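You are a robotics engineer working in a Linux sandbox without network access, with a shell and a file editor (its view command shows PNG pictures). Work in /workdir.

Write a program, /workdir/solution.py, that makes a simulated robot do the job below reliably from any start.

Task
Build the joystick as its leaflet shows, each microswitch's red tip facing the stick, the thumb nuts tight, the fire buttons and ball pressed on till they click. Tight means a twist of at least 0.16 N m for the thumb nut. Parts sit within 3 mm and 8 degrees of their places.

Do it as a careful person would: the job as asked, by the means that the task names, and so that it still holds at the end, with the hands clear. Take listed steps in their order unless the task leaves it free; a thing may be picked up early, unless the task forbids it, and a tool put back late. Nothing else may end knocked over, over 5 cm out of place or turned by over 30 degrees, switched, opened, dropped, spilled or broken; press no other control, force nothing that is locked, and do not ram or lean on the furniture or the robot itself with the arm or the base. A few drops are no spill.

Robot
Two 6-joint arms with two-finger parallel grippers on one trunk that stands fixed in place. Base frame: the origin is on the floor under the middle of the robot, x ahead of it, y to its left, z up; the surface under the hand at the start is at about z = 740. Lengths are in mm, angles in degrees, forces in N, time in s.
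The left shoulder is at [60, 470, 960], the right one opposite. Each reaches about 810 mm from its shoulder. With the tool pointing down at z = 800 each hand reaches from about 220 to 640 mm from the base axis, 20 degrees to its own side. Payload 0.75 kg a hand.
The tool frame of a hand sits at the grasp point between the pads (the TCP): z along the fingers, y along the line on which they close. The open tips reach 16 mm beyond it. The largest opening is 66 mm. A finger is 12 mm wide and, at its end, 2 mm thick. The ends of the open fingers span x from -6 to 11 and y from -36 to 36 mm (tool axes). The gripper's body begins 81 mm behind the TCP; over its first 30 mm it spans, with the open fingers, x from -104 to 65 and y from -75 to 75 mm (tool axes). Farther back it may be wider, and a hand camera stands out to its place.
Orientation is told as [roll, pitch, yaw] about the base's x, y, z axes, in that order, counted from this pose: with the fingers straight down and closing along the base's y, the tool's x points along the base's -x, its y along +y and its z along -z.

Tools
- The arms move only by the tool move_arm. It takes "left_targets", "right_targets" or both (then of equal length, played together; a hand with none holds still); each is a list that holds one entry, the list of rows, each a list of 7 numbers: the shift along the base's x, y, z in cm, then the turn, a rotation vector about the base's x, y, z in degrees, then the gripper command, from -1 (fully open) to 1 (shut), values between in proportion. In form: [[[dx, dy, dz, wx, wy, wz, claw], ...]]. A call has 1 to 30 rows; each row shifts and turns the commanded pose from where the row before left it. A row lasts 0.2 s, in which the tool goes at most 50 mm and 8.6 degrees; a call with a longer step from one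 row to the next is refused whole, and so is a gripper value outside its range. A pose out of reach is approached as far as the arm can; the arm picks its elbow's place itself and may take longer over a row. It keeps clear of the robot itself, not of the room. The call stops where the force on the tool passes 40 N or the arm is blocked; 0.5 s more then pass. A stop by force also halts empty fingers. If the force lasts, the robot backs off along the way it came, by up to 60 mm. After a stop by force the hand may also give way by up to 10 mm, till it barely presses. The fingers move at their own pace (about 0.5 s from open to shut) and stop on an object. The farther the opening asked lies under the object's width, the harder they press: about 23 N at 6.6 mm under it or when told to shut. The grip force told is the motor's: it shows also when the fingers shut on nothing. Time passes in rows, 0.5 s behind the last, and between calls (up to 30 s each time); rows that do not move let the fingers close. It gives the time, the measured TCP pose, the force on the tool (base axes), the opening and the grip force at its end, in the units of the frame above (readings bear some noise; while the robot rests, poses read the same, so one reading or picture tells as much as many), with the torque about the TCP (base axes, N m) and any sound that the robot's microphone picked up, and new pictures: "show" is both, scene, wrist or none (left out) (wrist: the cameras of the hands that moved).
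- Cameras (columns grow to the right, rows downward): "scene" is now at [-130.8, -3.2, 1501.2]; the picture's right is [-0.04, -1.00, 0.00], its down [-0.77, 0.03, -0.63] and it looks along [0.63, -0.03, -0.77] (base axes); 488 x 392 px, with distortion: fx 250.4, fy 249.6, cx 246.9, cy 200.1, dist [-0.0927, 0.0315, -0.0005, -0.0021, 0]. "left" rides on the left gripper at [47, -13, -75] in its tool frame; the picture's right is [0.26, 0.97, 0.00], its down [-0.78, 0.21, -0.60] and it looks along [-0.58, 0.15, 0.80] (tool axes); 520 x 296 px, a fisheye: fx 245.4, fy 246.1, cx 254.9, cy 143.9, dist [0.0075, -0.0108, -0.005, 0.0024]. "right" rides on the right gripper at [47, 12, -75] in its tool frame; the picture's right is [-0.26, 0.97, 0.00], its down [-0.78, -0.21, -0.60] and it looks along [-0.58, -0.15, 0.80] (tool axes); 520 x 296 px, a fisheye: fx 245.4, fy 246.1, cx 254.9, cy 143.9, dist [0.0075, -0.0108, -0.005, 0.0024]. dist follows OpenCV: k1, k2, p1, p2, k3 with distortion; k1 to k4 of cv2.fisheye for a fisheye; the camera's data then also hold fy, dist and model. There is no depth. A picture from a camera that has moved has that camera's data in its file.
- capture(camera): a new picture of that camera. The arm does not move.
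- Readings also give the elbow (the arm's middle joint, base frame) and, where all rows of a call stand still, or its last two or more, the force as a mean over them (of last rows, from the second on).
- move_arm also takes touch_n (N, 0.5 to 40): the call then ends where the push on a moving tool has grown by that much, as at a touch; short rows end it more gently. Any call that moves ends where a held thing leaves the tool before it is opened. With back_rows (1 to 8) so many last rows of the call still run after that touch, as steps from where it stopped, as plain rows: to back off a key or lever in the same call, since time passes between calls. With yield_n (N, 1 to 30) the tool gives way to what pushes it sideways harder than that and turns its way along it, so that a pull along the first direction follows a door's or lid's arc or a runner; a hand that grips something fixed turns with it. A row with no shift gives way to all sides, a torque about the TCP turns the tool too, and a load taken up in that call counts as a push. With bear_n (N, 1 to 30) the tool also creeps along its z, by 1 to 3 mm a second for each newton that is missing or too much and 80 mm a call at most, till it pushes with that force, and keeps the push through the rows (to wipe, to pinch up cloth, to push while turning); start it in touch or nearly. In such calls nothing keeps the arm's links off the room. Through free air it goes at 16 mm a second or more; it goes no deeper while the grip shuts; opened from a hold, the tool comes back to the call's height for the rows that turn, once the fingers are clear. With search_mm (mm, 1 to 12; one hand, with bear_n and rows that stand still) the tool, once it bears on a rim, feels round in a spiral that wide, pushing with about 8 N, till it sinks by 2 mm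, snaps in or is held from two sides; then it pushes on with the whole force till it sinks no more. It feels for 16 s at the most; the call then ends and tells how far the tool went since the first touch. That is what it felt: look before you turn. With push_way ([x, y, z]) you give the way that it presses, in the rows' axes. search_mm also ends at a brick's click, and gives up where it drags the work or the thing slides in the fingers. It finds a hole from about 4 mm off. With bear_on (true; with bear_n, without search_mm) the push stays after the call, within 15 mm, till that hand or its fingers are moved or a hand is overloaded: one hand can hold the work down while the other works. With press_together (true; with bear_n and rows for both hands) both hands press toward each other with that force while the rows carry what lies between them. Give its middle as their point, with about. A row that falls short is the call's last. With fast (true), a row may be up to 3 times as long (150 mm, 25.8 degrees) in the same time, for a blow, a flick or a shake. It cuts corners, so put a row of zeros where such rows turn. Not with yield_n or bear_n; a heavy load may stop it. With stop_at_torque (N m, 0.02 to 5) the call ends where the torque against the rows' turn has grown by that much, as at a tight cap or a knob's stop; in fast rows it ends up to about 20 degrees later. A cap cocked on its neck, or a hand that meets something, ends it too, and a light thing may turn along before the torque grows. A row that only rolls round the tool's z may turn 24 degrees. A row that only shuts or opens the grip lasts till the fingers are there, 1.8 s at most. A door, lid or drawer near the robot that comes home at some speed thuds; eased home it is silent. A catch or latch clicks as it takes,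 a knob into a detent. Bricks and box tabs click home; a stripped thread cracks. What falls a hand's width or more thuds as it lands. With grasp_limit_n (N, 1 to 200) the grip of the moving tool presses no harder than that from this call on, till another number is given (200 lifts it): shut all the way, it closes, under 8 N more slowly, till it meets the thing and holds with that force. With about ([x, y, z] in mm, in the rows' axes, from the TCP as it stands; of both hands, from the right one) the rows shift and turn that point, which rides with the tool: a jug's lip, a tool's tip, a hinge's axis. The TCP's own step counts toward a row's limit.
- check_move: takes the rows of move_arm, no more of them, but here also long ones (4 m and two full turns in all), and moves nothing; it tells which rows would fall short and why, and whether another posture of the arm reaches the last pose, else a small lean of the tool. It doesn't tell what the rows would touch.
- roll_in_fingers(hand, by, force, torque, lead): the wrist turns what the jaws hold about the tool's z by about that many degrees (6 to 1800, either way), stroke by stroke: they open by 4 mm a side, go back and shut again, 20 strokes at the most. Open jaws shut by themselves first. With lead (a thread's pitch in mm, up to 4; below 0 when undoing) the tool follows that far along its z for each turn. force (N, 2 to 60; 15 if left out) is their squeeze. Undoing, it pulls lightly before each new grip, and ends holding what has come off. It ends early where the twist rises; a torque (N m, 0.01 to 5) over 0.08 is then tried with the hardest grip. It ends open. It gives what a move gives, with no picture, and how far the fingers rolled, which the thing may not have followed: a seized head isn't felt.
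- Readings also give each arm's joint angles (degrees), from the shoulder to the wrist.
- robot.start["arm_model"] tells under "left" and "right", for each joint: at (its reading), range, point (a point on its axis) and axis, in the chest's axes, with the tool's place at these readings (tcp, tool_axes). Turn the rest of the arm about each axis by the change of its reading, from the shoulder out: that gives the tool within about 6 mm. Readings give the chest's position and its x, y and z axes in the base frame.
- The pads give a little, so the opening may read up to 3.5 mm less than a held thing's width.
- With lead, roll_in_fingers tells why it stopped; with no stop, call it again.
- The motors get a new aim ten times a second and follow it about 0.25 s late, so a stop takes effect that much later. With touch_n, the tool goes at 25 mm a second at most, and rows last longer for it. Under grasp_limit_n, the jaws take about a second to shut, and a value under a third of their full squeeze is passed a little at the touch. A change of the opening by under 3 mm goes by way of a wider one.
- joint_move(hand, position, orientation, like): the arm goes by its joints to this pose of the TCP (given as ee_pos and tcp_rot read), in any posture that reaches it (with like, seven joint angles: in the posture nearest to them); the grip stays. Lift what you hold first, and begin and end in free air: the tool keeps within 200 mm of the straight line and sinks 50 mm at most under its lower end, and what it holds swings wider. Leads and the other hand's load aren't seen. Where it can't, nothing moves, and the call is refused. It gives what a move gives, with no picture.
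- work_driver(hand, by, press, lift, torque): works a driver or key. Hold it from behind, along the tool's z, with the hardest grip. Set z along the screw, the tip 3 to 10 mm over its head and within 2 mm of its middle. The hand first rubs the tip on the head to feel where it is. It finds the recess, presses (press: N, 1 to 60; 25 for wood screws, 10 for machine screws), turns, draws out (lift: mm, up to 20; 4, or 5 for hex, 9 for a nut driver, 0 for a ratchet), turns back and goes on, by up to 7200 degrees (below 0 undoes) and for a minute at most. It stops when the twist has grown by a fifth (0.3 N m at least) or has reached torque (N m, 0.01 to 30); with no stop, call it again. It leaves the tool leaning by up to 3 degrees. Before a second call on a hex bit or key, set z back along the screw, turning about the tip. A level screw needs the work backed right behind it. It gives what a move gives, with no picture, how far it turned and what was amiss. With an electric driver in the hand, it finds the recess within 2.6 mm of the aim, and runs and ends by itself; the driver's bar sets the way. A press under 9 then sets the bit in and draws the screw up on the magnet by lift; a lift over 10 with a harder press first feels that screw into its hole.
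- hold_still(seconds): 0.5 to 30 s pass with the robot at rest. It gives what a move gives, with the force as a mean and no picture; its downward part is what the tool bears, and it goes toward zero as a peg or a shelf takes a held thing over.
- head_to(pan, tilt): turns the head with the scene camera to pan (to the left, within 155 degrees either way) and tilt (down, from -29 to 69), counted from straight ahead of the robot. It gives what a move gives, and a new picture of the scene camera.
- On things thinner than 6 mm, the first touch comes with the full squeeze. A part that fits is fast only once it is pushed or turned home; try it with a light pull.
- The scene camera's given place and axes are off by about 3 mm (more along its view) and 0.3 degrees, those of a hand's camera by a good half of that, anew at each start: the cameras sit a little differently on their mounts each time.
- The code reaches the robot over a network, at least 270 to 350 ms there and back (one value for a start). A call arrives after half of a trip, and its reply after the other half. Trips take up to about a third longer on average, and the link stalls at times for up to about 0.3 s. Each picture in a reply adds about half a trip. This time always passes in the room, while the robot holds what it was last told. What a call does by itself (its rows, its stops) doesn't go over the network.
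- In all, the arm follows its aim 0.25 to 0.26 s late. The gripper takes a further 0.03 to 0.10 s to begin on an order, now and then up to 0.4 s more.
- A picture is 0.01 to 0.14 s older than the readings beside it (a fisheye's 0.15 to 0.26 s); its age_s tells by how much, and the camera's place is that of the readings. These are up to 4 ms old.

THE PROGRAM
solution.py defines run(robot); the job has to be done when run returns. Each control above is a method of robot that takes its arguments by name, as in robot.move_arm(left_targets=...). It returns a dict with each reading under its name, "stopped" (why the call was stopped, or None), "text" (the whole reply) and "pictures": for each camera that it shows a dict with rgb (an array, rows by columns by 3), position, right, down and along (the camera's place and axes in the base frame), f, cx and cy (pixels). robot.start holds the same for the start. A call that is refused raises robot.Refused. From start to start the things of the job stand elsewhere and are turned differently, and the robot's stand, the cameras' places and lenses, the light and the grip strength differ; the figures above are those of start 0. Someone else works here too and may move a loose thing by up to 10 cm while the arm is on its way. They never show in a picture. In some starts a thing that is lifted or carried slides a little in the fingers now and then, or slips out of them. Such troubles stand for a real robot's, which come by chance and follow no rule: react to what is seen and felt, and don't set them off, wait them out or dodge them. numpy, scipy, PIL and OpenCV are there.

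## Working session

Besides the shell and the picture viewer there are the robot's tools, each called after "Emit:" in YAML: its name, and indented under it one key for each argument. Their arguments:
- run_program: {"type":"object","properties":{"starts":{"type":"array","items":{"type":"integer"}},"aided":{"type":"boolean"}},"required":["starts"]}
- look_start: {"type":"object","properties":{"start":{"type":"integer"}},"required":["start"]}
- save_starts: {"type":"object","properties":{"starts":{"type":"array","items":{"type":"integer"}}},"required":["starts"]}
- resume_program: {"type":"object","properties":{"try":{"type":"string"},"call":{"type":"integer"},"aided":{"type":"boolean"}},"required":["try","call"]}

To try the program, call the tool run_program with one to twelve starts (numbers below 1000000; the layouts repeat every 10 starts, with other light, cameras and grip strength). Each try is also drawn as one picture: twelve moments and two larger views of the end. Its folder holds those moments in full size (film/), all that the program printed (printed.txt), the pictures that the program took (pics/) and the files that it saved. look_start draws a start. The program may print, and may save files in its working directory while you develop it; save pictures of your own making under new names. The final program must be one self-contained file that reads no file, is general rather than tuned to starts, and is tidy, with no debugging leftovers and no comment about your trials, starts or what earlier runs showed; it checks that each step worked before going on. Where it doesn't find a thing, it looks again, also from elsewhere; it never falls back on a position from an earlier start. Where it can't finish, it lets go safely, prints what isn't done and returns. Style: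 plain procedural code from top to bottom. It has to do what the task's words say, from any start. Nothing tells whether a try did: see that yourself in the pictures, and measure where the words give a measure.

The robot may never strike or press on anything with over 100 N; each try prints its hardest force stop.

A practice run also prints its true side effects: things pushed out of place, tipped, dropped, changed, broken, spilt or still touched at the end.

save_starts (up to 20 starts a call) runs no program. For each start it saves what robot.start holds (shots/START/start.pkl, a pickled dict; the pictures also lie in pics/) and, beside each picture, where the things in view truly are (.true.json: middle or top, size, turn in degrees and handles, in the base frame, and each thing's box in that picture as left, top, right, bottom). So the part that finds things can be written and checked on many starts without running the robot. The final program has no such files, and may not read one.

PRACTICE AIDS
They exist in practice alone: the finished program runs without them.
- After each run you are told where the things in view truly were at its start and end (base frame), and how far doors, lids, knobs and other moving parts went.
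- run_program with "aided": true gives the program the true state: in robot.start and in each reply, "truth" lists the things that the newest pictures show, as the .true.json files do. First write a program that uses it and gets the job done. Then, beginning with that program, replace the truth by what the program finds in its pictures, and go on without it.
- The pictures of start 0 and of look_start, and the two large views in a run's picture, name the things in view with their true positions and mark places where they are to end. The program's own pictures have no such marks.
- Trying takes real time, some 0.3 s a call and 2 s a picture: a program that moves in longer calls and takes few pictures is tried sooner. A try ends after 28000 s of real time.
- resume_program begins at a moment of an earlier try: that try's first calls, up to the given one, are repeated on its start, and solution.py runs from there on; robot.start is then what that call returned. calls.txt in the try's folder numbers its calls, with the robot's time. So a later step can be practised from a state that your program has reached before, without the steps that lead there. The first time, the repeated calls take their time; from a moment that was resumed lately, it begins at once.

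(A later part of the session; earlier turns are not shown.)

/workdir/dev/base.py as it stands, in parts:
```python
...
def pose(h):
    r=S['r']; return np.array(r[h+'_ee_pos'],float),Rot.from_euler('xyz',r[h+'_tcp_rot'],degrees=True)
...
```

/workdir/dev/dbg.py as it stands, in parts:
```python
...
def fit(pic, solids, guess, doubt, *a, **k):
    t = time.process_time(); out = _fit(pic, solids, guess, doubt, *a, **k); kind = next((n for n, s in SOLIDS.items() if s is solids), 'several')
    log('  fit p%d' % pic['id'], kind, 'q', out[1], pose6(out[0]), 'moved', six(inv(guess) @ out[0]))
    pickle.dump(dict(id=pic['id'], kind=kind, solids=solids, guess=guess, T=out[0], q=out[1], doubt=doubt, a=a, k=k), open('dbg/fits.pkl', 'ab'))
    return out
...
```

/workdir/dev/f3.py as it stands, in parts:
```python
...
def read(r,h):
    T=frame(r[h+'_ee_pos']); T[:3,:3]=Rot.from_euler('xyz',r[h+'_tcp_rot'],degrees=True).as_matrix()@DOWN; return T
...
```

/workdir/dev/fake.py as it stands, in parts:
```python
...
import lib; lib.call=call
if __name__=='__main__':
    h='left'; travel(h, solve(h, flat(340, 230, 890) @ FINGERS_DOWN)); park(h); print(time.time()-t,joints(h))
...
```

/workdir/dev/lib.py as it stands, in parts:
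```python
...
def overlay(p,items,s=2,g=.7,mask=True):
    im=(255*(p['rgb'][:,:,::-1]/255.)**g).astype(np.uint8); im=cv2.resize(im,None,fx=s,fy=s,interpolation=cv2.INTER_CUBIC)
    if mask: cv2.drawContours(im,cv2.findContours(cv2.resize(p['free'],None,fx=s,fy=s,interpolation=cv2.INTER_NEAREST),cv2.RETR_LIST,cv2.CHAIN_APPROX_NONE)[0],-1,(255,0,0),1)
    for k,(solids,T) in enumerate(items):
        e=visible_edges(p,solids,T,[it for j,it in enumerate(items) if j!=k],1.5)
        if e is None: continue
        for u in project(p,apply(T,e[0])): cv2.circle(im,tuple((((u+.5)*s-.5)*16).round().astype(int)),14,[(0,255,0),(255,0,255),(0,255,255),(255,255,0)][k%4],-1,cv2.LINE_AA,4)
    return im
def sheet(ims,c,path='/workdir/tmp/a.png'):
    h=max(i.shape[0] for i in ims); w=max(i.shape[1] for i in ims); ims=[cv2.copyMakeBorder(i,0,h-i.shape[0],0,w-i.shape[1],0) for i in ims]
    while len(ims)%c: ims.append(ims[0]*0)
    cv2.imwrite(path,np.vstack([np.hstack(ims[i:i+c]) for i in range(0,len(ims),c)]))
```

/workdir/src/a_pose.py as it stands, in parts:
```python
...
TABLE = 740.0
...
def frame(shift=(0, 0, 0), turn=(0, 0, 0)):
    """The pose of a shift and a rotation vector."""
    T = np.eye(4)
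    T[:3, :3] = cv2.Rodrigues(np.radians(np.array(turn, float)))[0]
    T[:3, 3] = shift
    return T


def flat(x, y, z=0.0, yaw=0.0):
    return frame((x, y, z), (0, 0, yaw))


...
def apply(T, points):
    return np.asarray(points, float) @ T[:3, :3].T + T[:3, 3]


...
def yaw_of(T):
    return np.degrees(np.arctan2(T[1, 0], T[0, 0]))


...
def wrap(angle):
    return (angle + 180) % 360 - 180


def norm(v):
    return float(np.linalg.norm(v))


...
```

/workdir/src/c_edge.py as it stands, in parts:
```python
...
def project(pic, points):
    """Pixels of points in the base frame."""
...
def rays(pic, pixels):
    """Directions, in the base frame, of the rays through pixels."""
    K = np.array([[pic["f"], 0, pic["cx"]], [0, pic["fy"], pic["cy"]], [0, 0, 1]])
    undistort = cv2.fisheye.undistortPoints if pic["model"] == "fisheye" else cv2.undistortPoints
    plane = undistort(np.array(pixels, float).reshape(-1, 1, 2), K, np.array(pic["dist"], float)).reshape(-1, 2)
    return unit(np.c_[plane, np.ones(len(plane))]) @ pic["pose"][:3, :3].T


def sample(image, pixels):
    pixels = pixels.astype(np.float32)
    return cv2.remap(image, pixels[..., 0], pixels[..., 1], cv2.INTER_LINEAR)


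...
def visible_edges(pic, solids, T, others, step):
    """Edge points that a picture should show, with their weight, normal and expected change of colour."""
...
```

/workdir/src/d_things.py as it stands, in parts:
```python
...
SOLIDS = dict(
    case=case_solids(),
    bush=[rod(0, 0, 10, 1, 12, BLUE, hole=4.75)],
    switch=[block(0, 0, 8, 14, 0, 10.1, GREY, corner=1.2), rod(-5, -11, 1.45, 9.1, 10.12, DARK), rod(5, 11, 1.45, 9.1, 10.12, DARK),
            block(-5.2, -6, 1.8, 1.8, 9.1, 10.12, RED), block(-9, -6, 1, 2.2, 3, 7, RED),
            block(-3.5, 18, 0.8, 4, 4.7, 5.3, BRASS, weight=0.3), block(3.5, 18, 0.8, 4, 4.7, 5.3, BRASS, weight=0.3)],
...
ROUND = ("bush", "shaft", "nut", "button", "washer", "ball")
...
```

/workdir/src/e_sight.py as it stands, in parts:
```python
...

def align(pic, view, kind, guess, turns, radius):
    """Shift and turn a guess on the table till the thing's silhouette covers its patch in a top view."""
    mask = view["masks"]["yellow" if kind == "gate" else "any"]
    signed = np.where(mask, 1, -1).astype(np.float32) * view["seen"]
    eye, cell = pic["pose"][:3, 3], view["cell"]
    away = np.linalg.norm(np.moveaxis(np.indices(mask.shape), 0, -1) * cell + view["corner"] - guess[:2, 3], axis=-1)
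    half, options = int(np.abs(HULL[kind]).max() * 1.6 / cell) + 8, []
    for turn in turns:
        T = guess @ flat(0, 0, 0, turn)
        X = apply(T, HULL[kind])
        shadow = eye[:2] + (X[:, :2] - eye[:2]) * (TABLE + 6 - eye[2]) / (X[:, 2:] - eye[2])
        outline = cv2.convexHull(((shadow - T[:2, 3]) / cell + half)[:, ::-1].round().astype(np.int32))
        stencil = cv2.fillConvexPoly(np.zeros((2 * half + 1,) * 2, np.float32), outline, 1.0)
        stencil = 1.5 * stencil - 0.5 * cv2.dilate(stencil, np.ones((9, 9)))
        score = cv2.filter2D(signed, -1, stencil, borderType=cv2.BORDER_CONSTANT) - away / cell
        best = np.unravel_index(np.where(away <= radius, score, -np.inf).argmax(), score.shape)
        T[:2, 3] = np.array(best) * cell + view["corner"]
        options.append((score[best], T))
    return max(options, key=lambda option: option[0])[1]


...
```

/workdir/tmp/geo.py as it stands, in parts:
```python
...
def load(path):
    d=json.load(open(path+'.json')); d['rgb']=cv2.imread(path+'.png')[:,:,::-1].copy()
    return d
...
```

Emit:
run_program:
  starts: [2]
  aided: true

```text
start 2: the program ran to its end; ended at 133 s after 54 calls; force stops 0; side effects: none; picture: runs/011_start2/film.png
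truly, at the start (base frame, mm): joystick case middle [560.0, 75.0, 765.0], turned 23.0 degrees; centring bush middle [422.0, 282.0, 746.0], turned 36.0 degrees; microswitch middle [461.0, 333.0, 745.0], turned -172.0 degrees; microswitch middle [387.0, 92.0, 745.0], turned -117.0 degrees; microswitch middle [352.0, 242.0, 745.0], turned 157.0 degrees; microswitch middle [407.0, 156.0, 745.0], turned -99.0 degrees; stick shaft middle [648.0, 252.0, 788.0], turned -83.0 degrees; gate plate middle [609.0, 248.0, 761.0], turned -83.0 degrees; joystick cover middle [627.0, -195.0, 747.0], turned -87.0 degrees; dust washer middle [392.0, -240.0, 745.0], turned -163.0 degrees; thumb nut middle [519.0, -49.0, 747.0], turned -155.0 degrees; fire button middle [478.0, -317.0, 754.0], turned 27.0 degrees; thumb nut middle [475.0, -145.0, 747.0], turned -168.0 degrees; fire button middle [474.0, -257.0, 754.0], turned 26.0 degrees; ball top middle [356.0, -8.0, 756.0], turned 53.0 degrees; eight keycap middle [480.0, -418.0, 746.0], turned -105.0 degrees
truly, at the end (base frame, mm): joystick case middle [560.0, 75.0, 765.0], turned 23.0 degrees; centring bush middle [422.0, 282.0, 746.0], turned 36.0 degrees; microswitch middle [461.0, 333.0, 745.0], turned -172.0 degrees; microswitch middle [387.0, 92.0, 745.0], turned -117.0 degrees; microswitch middle [352.0, 242.0, 745.0], turned 157.0 degrees; microswitch middle [407.0, 156.0, 745.0], turned -99.0 degrees; stick shaft middle [648.0, 252.0, 788.0], turned -83.0 degrees; gate plate middle [609.0, 248.0, 761.0], turned -83.0 degrees; joystick cover middle [627.0, -195.0, 747.0], turned -87.0 degrees; dust washer middle [392.0, -240.0, 745.0], turned -163.0 degrees; thumb nut middle [519.0, -49.0, 747.0], turned -155.0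 degrees; fire button middle [478.0, -317.0, 754.0], turned 27.0 degrees; thumb nut middle [475.0, -145.0, 747.0], turned -168.0 degrees; fire button middle [474.0, -257.0, 754.0], turned 26.0 degrees; ball top middle [356.0, -8.0, 756.0], turned 53.0 degrees; plus keycap middle [483.0, -472.0, 746.0], turned -68.0 degrees
```

```bash
cd /workdir; cut -c1-190 runs/011_start2/log.txt | grep -v "fit p.*\(switch\|nut\|button\|ball\|washer\|bush\)"; cat > dev/show.py <<'E'
"""show.py RUN ids... : pictures with the last fit of each kind overlaid"""
from lib import *
import argparse,os
def load_pic(d,i):
    p=pickle.load(open(f'{d}/dbg/p{i:03d}.pkl','rb')); p['smooth']=cv2.GaussianBlur(p['rgb'].astype(np.float32),(0,0),.6); return p
def load_fits(d):
    out=[]
    if not os.path.exists(f'{d}/dbg/fits.pkl'): return out
    f=open(f'{d}/dbg/fits.pkl','rb')
    while True:
        try: out.append(pickle.load(f))
        except EOFError: return out
def rundir(a): return sorted(glob.glob(f'/workdir/runs/{a}*'))[0]
if __name__=='__main__':
    a=argparse.ArgumentParser(); a.add_argument('d'); a.add_argument('n',nargs='+',type=int); a.add_argument('-s',type=float,default=1.3); a.add_argument('-c',type=int,default=3); a.add_argument('-r',default=None); a.add_argument('-raw',action='store_true'); a.add_argument('-both',action='store_true')
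    a=a.parse_args(); d=rundir(a.d); F=load_fits(d); ims=[]
    for i in a.n:
        p=load_pic(d,i); best={}
        for f in F:
            if f['id']==i and (f['kind'] not in best or f['q']>best[f['kind']]['q']): best[f['kind']]=f
        for raw in ([True,False] if a.both else [a.raw]):
            im=overlay(p,[] if raw else [(f['solids'],f['T']) for f in best.values()],a.s,mask=False)
            if a.r: x0,y0,x1,y1=[int(int(v)*a.s) for v in a.r.split(',')]; im=im[y0:y1,x0:x1]
            if p['camera']!='scene': im=im[::-1,::-1].copy()
            cv2.putText(im,f"p{i} "+' '.join('%s %.2f'%(k,f['q']) for k,f in best.items()),(3,14),0,.5,(0,255,255),1); ims.append(im)
    sheet(ims,min(a.c,len(ims)))
E
cd dev; python3 show.py 011 9 10 11 12 13 14 
```

```text
[4 6] left mount [-3.1  1.5  3. ]
[9 16] right mount [ 1.4  0.5 -1.4]
[11 21]   CALL head_to {'pan': 0, 'tilt': 52} stopped: None | 
[12 21] case [([586.0, 75.0], 21, 4), ([628.0, -194.0], 94, 12), ([620.0, 533.0], 180, 56)]
[12 21] cover [([628.0, -194.0], 94, 1), ([586.0, 75.0], 21, 19), ([620.0, 533.0], 180, 83)]
[12 21] gate [([636.0, 253.0], 96, 2), ([636.0, 251.0], 97, 13), ([657.0, 253.0], 6, 29)]
[12 21] bush [([433.0, 284.0], 180, 2), ([431.0, 283.0], 27, 2), ([466.0, 334.0], 111, 18)]
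[12 21] switch [([410.0, 158.0], 180, 1), ([361.0, 246.0], 54, 1), ([389.0, 93.0], 153, 1)]
[12 21] nut [([487.0, -146.0], 180, 1), ([530.0, -48.0], 0, 2), ([597.0, -417.0], 180, 7)]
[12 21] button [([490.0, -261.0], 180, 0), ([494.0, -320.0], 135, 0), ([494.0, -320.0], 135, 2)]
[12 21] washer [([396.0, -238.0], 135, 1), ([597.0, -417.0], 180, 9), ([540.0, -527.0], 180, 11)]
[12 21] ball [([370.0, -7.0], 180, 0), ([371.0, -7.0], 180, 1), ([646.0, -508.0], 90, 9)]
[12 21] {'name': 'joystick case', 'centre': [560.0, 75.0, 765.0], 'size': [184.0, 110.0, 51.0], 'yaw': 23.0, 'tilt': 0, 'foot_top_z': [740.0, 791.0]}
[14 27]   fit p9 case q 0.81 [559.3  72.  742.4   0.9  21.1] moved [-0.4  1.2  2.4  0.1 -0.9  2.1]
[14 27]   fit p9 case q 0.62 [ 559.1   71.9  742.3    1.  -158.8] moved [ 0.5 -1.1  2.3 -0.1  1.   2.2]
[14 27] left offset [-0.   0.1  0.1 -0.7  0.1  0.1] [554.9  69.9 740.    0.   21.2]
[16 32]   fit p10 case q 0.84 [556.7  72.4 739.6   0.3  21.1] moved [ 5.6  1.7 -0.4  0.3 -0.   2.1]
[16 32]   fit p10 case q 0.59 [ 556.6   72.3  739.6    0.3 -158.9] moved [-5.4 -1.6 -0.4 -0.3  0.   2.1]
[16 32] left offset [-0.  -0.3  0.9 -0.6 -0.4 -1.3] [556.3  74.1 739.8   0.1  22.4]
[18 38]   fit p11 case q 0.83 [556.6  73.1 740.2   0.1  22.5] moved [ 0.6 -0.1  0.2  0.1  0.  -0.5]
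[18 38]   fit p11 case q 0.59 [ 556.8   73.   739.8    0.2 -157.6] moved [-0.7  0.4 -0.2  0.1 -0.2 -0.6]
[18 38] left offset [ 0.  -0.1  0.5 -0.6 -0.2 -1.1] [557.2  72.7 740.1   0.1  22.3]
[21 49]   fit p12 case q 0.29 [626.9 118.5 731.    6.3  26.2] moved [20.4  1.1 -9.  -1.9 -6.  -4.9]
[21 49]   fit p12 case q 0.26 [ 623.4  114.1  734.7    5.4 -154.8] moved [-15.1   0.8  -5.3   4.    3.7  -5.9]
[23 54]   fit p13 case q 0.33 [538.9  30.4 747.9   6.   36.2] moved [ 1.4 -6.6  7.9 -5.1  3.1  1.3]
[23 54]   fit p13 case q 0.29 [ 537.1   27.3  749.5    6.4 -144. ] moved [ 1.8  8.1  9.5  5.7 -2.8  1.1]
[25 61]   fit p14 case q 0.86 [562.6  74.2 737.6   4.4  27.3] moved [ 2.8 -0.1 -2.4 -4.4  0.   0.3]
[25 61]   fit p14 case q 0.63 [ 562.6   74.2  737.6    4.4 -152.7] moved [-2.8  0.1 -2.4  4.4 -0.   0.3]
[25 61] right offset [-0.   0.2 -0.3  1.3 -1.6  4.6] [563.3  80.6 740.    0.1  23.2]
[28 71] LOCATE bush 0.97 [423.  285.6 736.9   0.1 135.1] [422.0, 282.0, 746.0] 36.00
[30 75] LOCATE switch 0.46 [352.5 257.6 739.9   0.1  68.6] [461.0, 333.0, 745.0] -172.00
[32 80] LOCATE switch 0.44 [398.3 165.4 739.7   0.  170.7] [387.0, 92.0, 745.0] -117.00
[34 84] LOCATE switch 0.42 [463.8 338.9 739.8   0.  -84.2] [352.0, 242.0, 745.0] 157.00
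[36 89] LOCATE switch 0.59 [386.9  89.3 739.7   0.  -31.2] [407.0, 156.0, 745.0] -99.00
[38 93]   fit p20 gate q 0.75 [609.  253.2 756.8   0.4 -82.5] moved [ 2.7 -0.4 -1.2 -0.3 -0.2  0.5]
[38 93] LOCATE gate 0.75 [609.  253.2 756.8   0.4 -82.5] [609.0, 248.0, 761.0] -83.00
[41 103]   fit p21 cover q 0.62 [ 632.3 -188.9  741.4    0.3  -86.4] moved [-2.2 -2.6  1.4  0.1  0.3  0.6]
[41 103]   fit p21 cover q 0.13 [ 630.8 -191.1  741.8    0.1   95.4] moved [0.1 4.2 1.8 0.  0.1 2.4]
[41 103] LOCATE cover 0.62 [ 632.3 -188.9  741.4    0.3  -86.4] [627.0, -195.0, 747.0] -87.00
[43 107] LOCATE washer 0.85 [ 397.9 -235.2  740.     0.1  135. ] [392.0, -240.0, 745.0] -163.00
[45 112] LOCATE nut 0.73 [523.2 -43.9 741.1   0.1  90. ] [519.0, -49.0, 747.0] -155.00
[47 116] LOCATE button 0.82 [ 484.  -312.6  737.8    0.    90.1] [478.0, -317.0, 754.0] 27.00
[49 120] LOCATE nut 0.68 [ 479.8 -140.2  741.7    0.1   89.9] [475.0, -145.0, 747.0] -168.00
[51 123] LOCATE button 0.85 [ 480.6 -252.5  738.9    0.6  153.5] [474.0, -257.0, 754.0] 26.00
[53 127] LOCATE ball 1.00 [360.5  -5.2 733.    0.   90.3] [356.0, -8.0, 756.0] 53.00
[54 133] CHECKPOINT end
```

View /workdir/tmp/a.png

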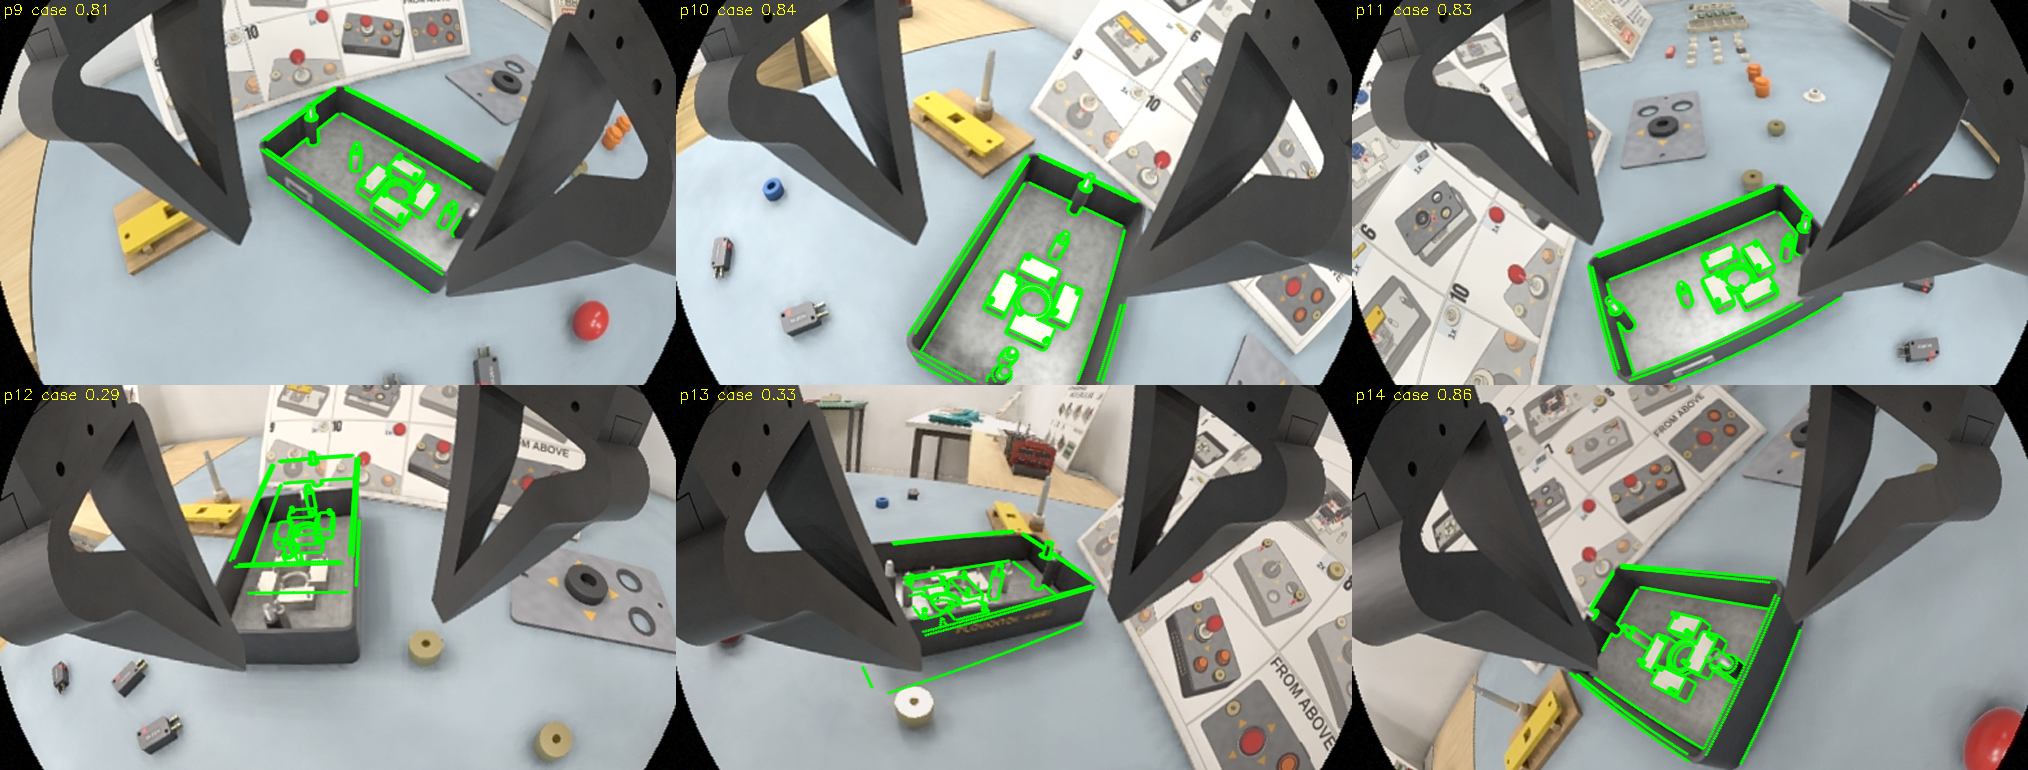

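```bash
cd /workdir/dev; python3 show.py 011 8 15 16 17 19 20 21 23 24 -s 1.25; grep "p1[67]" ../runs/011_start2/log.txt | cut -c1-150
```

```text
[30 75]   fit p16 switch q 0.24 [457.3 346.2 739.6   0.   71. ] moved [ 0.3 -0.2 -0.4 -0.  -0.  -3. ]
[30 75]   fit p16 switch q 0.30 [463.7 348.  739.9   0.1 -82.5] moved [-3.8  5.8 -0.1  0.1  0.  23.5]
[30 75]   fit p16 switch q 0.31 [451.8 346.1 739.9   0.  101.7] moved [ 3.4  3.2 -0.1 -0.   0.  -8.4]
[30 75]   fit p16 switch q 0.30 [463.6 348.2 739.9   0.1 -81.4] moved [ -1.3   8.6  -0.1   0.1   0.  -11.6]
[30 75]   fit p16 switch q 0.46 [352.5 257.6 739.9   0.1  68.6] moved [ 1.1  5.1 -0.1 -0.   0.1 -3.6]
[30 75]   fit p16 switch q 0.44 [ 352.5  257.3  739.4    0.1 -112.5] moved [-0.8 -5.  -0.6  0.  -0.1 -4.7]
[32 80]   fit p17 switch q 0.27 [381.   97.6 739.6   0.  128. ] moved [ -0.3   0.3  -0.4  -0.   -0.  -13.4]
[32 80]   fit p17 switch q 0.24 [383.7  99.8 739.8   0.1 -53.3] moved [  1.    3.2  -0.2  -0.    0.  -14.7]
[32 80]   fit p17 switch q 0.22 [383.6  99.8 739.8   0.1 126.2] moved [-0.5 -1.7 -0.2  0.  -0.1 -7.5]
[32 80]   fit p17 switch q 0.26 [383.7  99.8 739.9   0.1 -54. ] moved [ 0.6  1.8 -0.1 -0.   0.1 -7.8]
[32 80]   fit p17 switch q 0.44 [398.3 165.4 739.7   0.  170.7] moved [ 2.7  3.1 -0.3 -0.   0.  16.2]
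[32 80]   fit p17 switch q 0.43 [398.4 165.3 739.8   0.  -10. ] moved [-2.5 -3.1 -0.2  0.  -0.  15.5]
```

View /workdir/tmp/a.png

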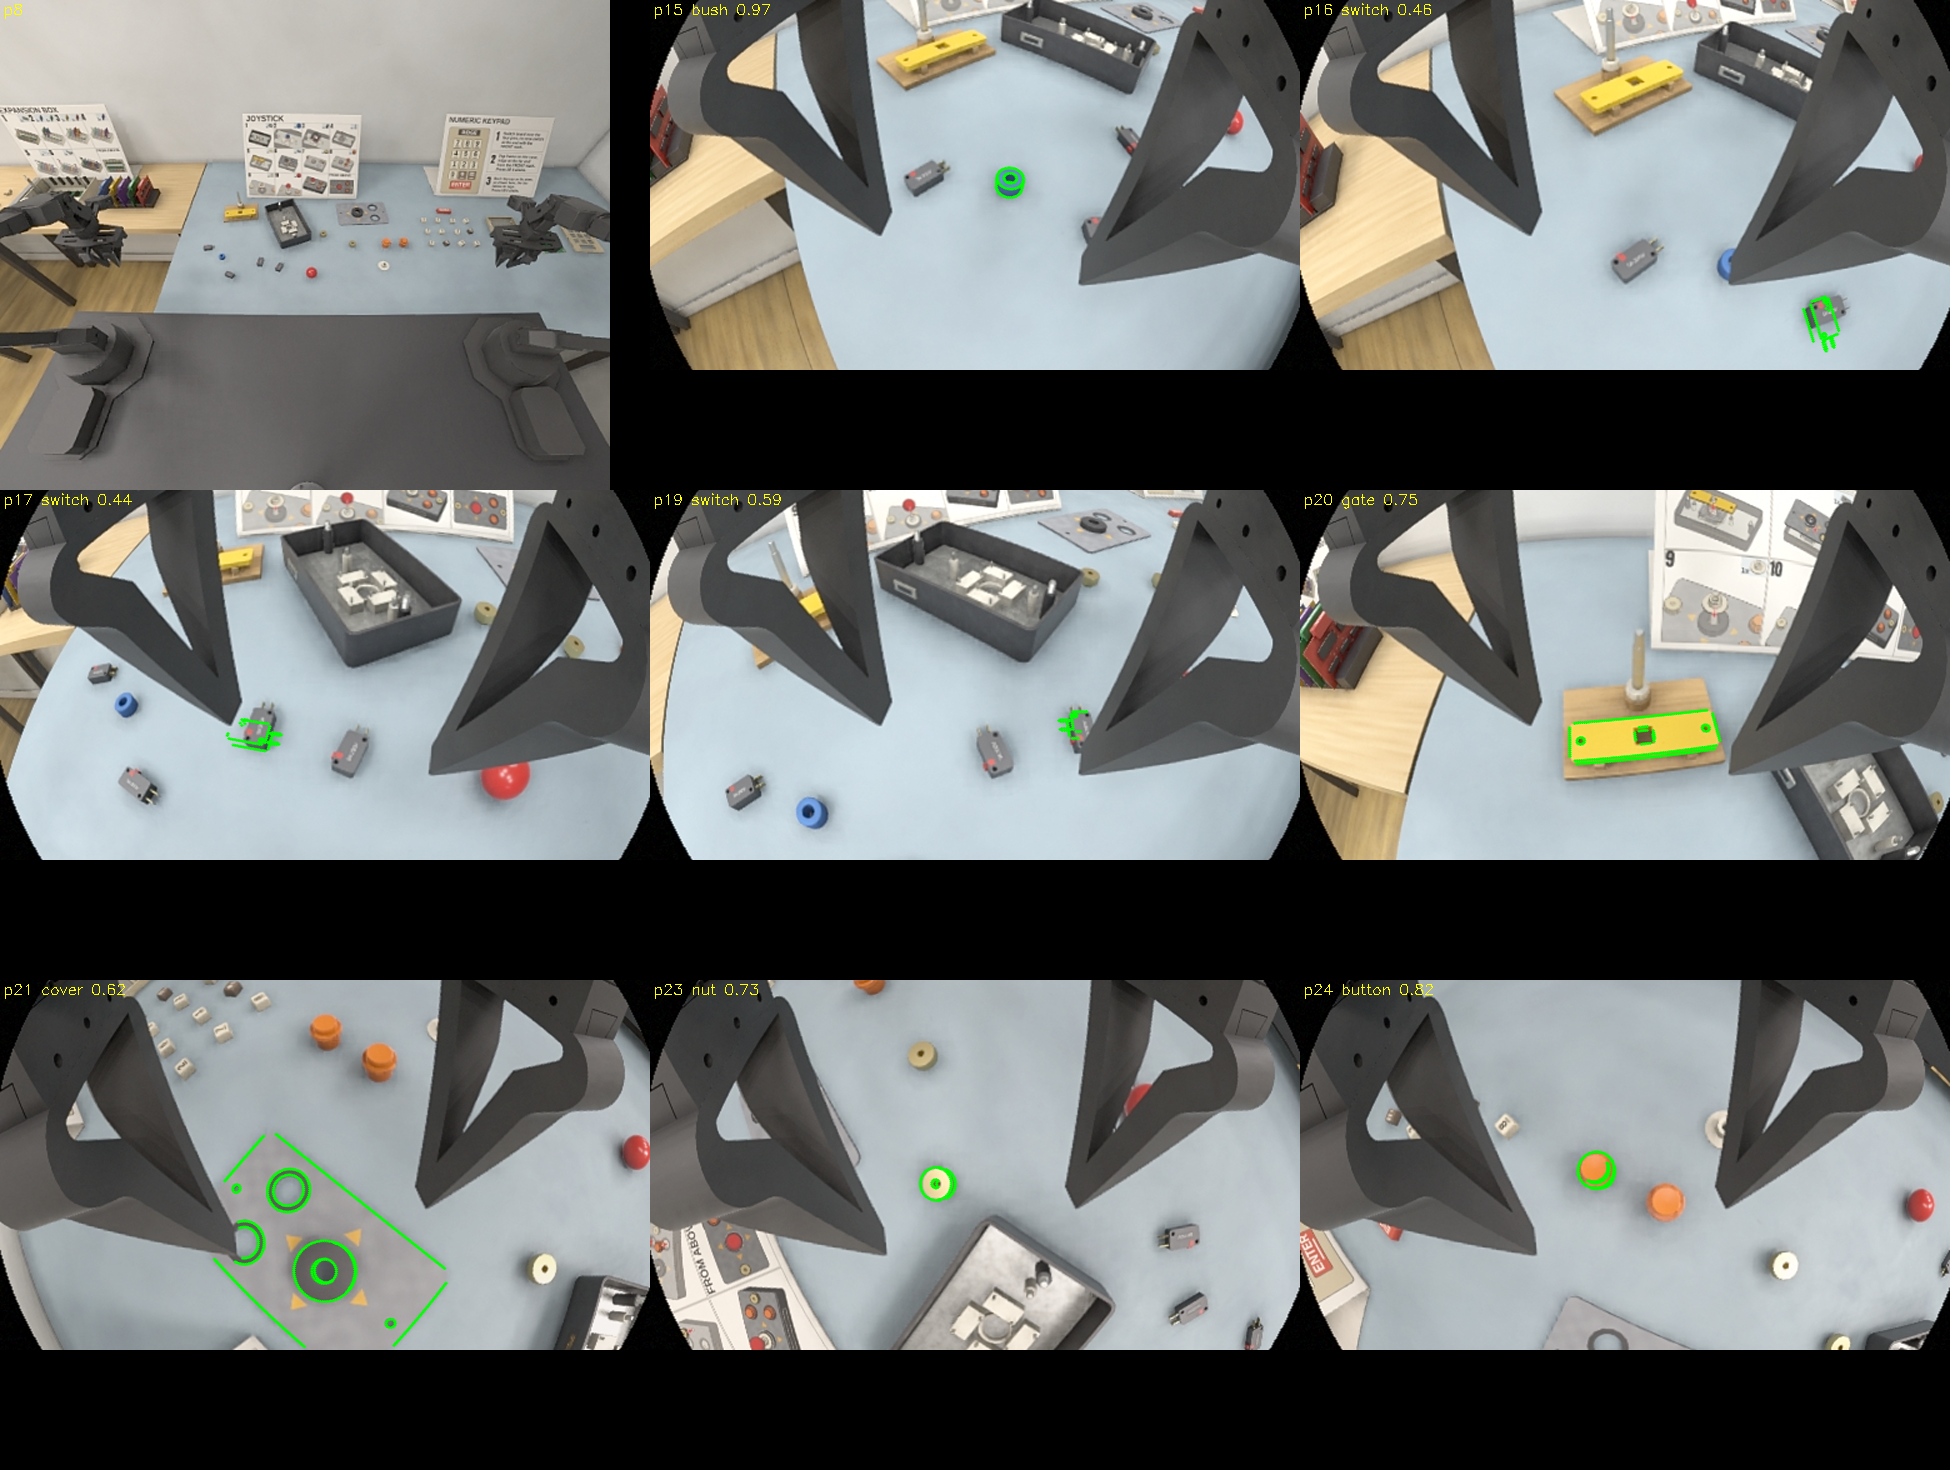

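```bash
cd /workdir; python3 - <<'E'
s=open('src/e_sight.py').read()
i=s.index('def align(')
s=s[:i]+'''def slide(pic, solids, guess, radius, others):
    """Shift a guess sideways to where its edges match the picture best. Gives the match and the pose."""
    size = max(np.max(s["half"]) for s in solids)
    edges = visible_edges(pic, solids, guess, others, max(1.5, size / 16))
    if edges is None:
        return -1.0, guess
    points, weight, across, change, shiny = edges
    middle, eye = apply(guess, points.mean(0)), pic["pose"][:3, 3]
    reach = radius * pic["f"] / norm(middle - eye)
    shifts = np.mgrid[-reach:reach:1.5, -reach:reach:1.5].reshape(2, -1).T
    shifts = shifts[np.linalg.norm(shifts, axis=1) < reach]
    uv = project(pic, apply(guess, points))[:, None] + shifts
    soft = cv2.GaussianBlur(pic["smooth"], (0, 0), 0.8 if size < 30 else 1.4)
    slope = np.einsum("nsc,nc->ns", sample(soft, uv + across[:, None]) - sample(soft, uv - across[:, None]), change)
    votes = np.tanh(np.where(shiny[:, None], np.abs(slope) / 2, slope) / 25) * (sample(pic["free"], uv) == 255)
    match = weight @ votes / (weight.sum() + 10) - 0.08 * (np.linalg.norm(shifts, axis=1) / reach) ** 2
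    way = rays(pic, project(pic, middle) + shifts[match.argmax()])[0]
    return match.max(), frame(eye + way * (middle[2] - eye[2]) / way[2] - middle) @ guess


def locate(pic, kind, guesses, radius, doubt, others=()):
    """Like fit, for a thing that lies within a radius of one of several guesses."""
    ranked = sorted((slide(pic, SOLIDS[kind], T, radius, others) for T in guesses), key=lambda found: -found[0])
    return max((fit(pic, SOLIDS[kind], T, doubt, (7, 5, 3, 2, 2), others) for _, T in ranked[:3]), key=lambda found: found[1])


'''
open('src/e_sight.py','w').write(s)
E
cat > dev/v2.py <<'E'
from show import *
import time
d=rundir('011'); ims=[]
for i,k,c,y in [(9,'case',(560,75),23),(12,'case',(560,75),23),(13,'case',(560,75),23),(14,'case',(560,75),23),(15,'bush',(422,282),0),(16,'switch',(461,333),-172),(17,'switch',(387,92),-117),(18,'switch',(352,242),157),(19,'switch',(407,156),-99),(20,'gate',(609,248),-83),(21,'cover',(627,-195),-87),(22,'washer',(392,-240),0),(23,'nut',(519,-49),0),(24,'button',(478,-317),0),(25,'nut',(475,-145),0),(26,'button',(474,-257),0),(27,'ball',(356,-8),0)]:
    p=load_pic(d,i); t=time.time(); out=[]
    for off in ((12,5),(-10,14),(0,-15)):
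        ys=[0] if k in ROUND else range(0,360,12) if k=='switch' else [y+3+a+b for a in (-8,-4,0,4,8) for b in (0,180)]
        G=[flat(c[0]+off[0],c[1]+off[1],TABLE+18*(k=='gate'),a) for a in ys]
        T,q,_=locate(p,k,G,38,(10,10,10,3,3,8) if k=='case' else (8,8,2,.5,.5,8))
        out.append('%.2f %s %.0f'%(q,(T[:3,3]-(*c,740)).round(),wrap(yaw_of(T)-y)))
    print(i,k,*out,'%.1fs'%((time.time()-t)/3),sep=' | ')
E
cd dev; python3 v2.py
```

```text
9 | case | 0.81 [-1. -3.  2.] -2 | 0.81 [-1. -3.  2.] -2 | 0.81 [-1. -3.  2.] -2 | 1.3s
12 | case | 0.78 [-7.  1. -5.] 5 | 0.78 [-7.  1. -5.] 5 | 0.78 [-7.  1. -5.] 5 | 1.3s
13 | case | 0.83 [-12.  -8. -11.] 5 | 0.83 [-12.  -8. -11.] 5 | 0.84 [-12.  -8. -11.] 5 | 1.6s
14 | case | 0.85 [ 3. -1. -2.] 4 | 0.85 [ 3. -1. -2.] 4 | 0.86 [ 3. -1. -2.] 4 | 3.9s
15 | bush | 0.98 [ 2.  3. -4.] 0 | 0.98 [ 1.  3. -4.] 0 | 0.98 [ 2.  3. -4.] 0 | 0.1s
16 | switch | 0.90 [-2.  8. -1.] 0 | 0.89 [-2.  8. -1.] 0 | 0.89 [-2.  8. -1.] 0 | 2.4s
17 | switch | 0.90 [-3.  4. -1.] 0 | 0.90 [-3.  4. -1.] 0 | 0.90 [-3.  4. -1.] 0 | 1.9s
18 | switch | 0.91 [ 1.  7. -1.] 0 | 0.92 [ 1.  7. -1.] 0 | 0.91 [ 1.  7. -1.] 0 | 1.9s
19 | switch | 0.88 [-3.  3. -1.] 1 | 0.89 [-3.  3. -1.] 1 | 0.87 [-3.  3. -1.] 1 | 2.0s
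20 | gate | 0.75 [-0.  5. 17.] 0 | 0.75 [-0.  5. 17.] -180 | 0.75 [-0.  5. 17.] 0 | 0.6s
21 | cover | 0.62 [5. 6. 2.] 1 | 0.62 [5. 6. 2.] 1 | 0.62 [5. 6. 2.] 1 | 1.0s
22 | washer | 0.85 [6. 5. 0.] 0 | 0.85 [6. 5. 0.] 0 | 0.86 [6. 5. 0.] 0 | 0.1s
23 | nut | 0.72 [4. 5. 2.] -0 | 0.73 [4. 5. 2.] -0 | 0.72 [4. 5. 2.] -0 | 0.1s
24 | button | 0.84 [ 6.  4. -2.] 0 | 0.84 [ 6.  4. -2.] 0 | 0.84 [ 6.  4. -2.] 0 | 0.1s
25 | nut | 0.71 [5. 5. 3.] -0 | 0.70 [5. 5. 3.] -0 | 0.71 [5. 5. 3.] -0 | 0.1s
26 | button | 0.86 [ 7.  4. -1.] 0 | 0.86 [ 7.  4. -1.] 0 | 0.87 [ 7.  4. -1.] 0 | 0.1s
27 | ball | 1.00 [ 5.  3. -8.] 0 | 1.00 [ 5.  3. -8.] 0 | 1.00 [ 5.  3. -8.] 0 | 0.1s
```

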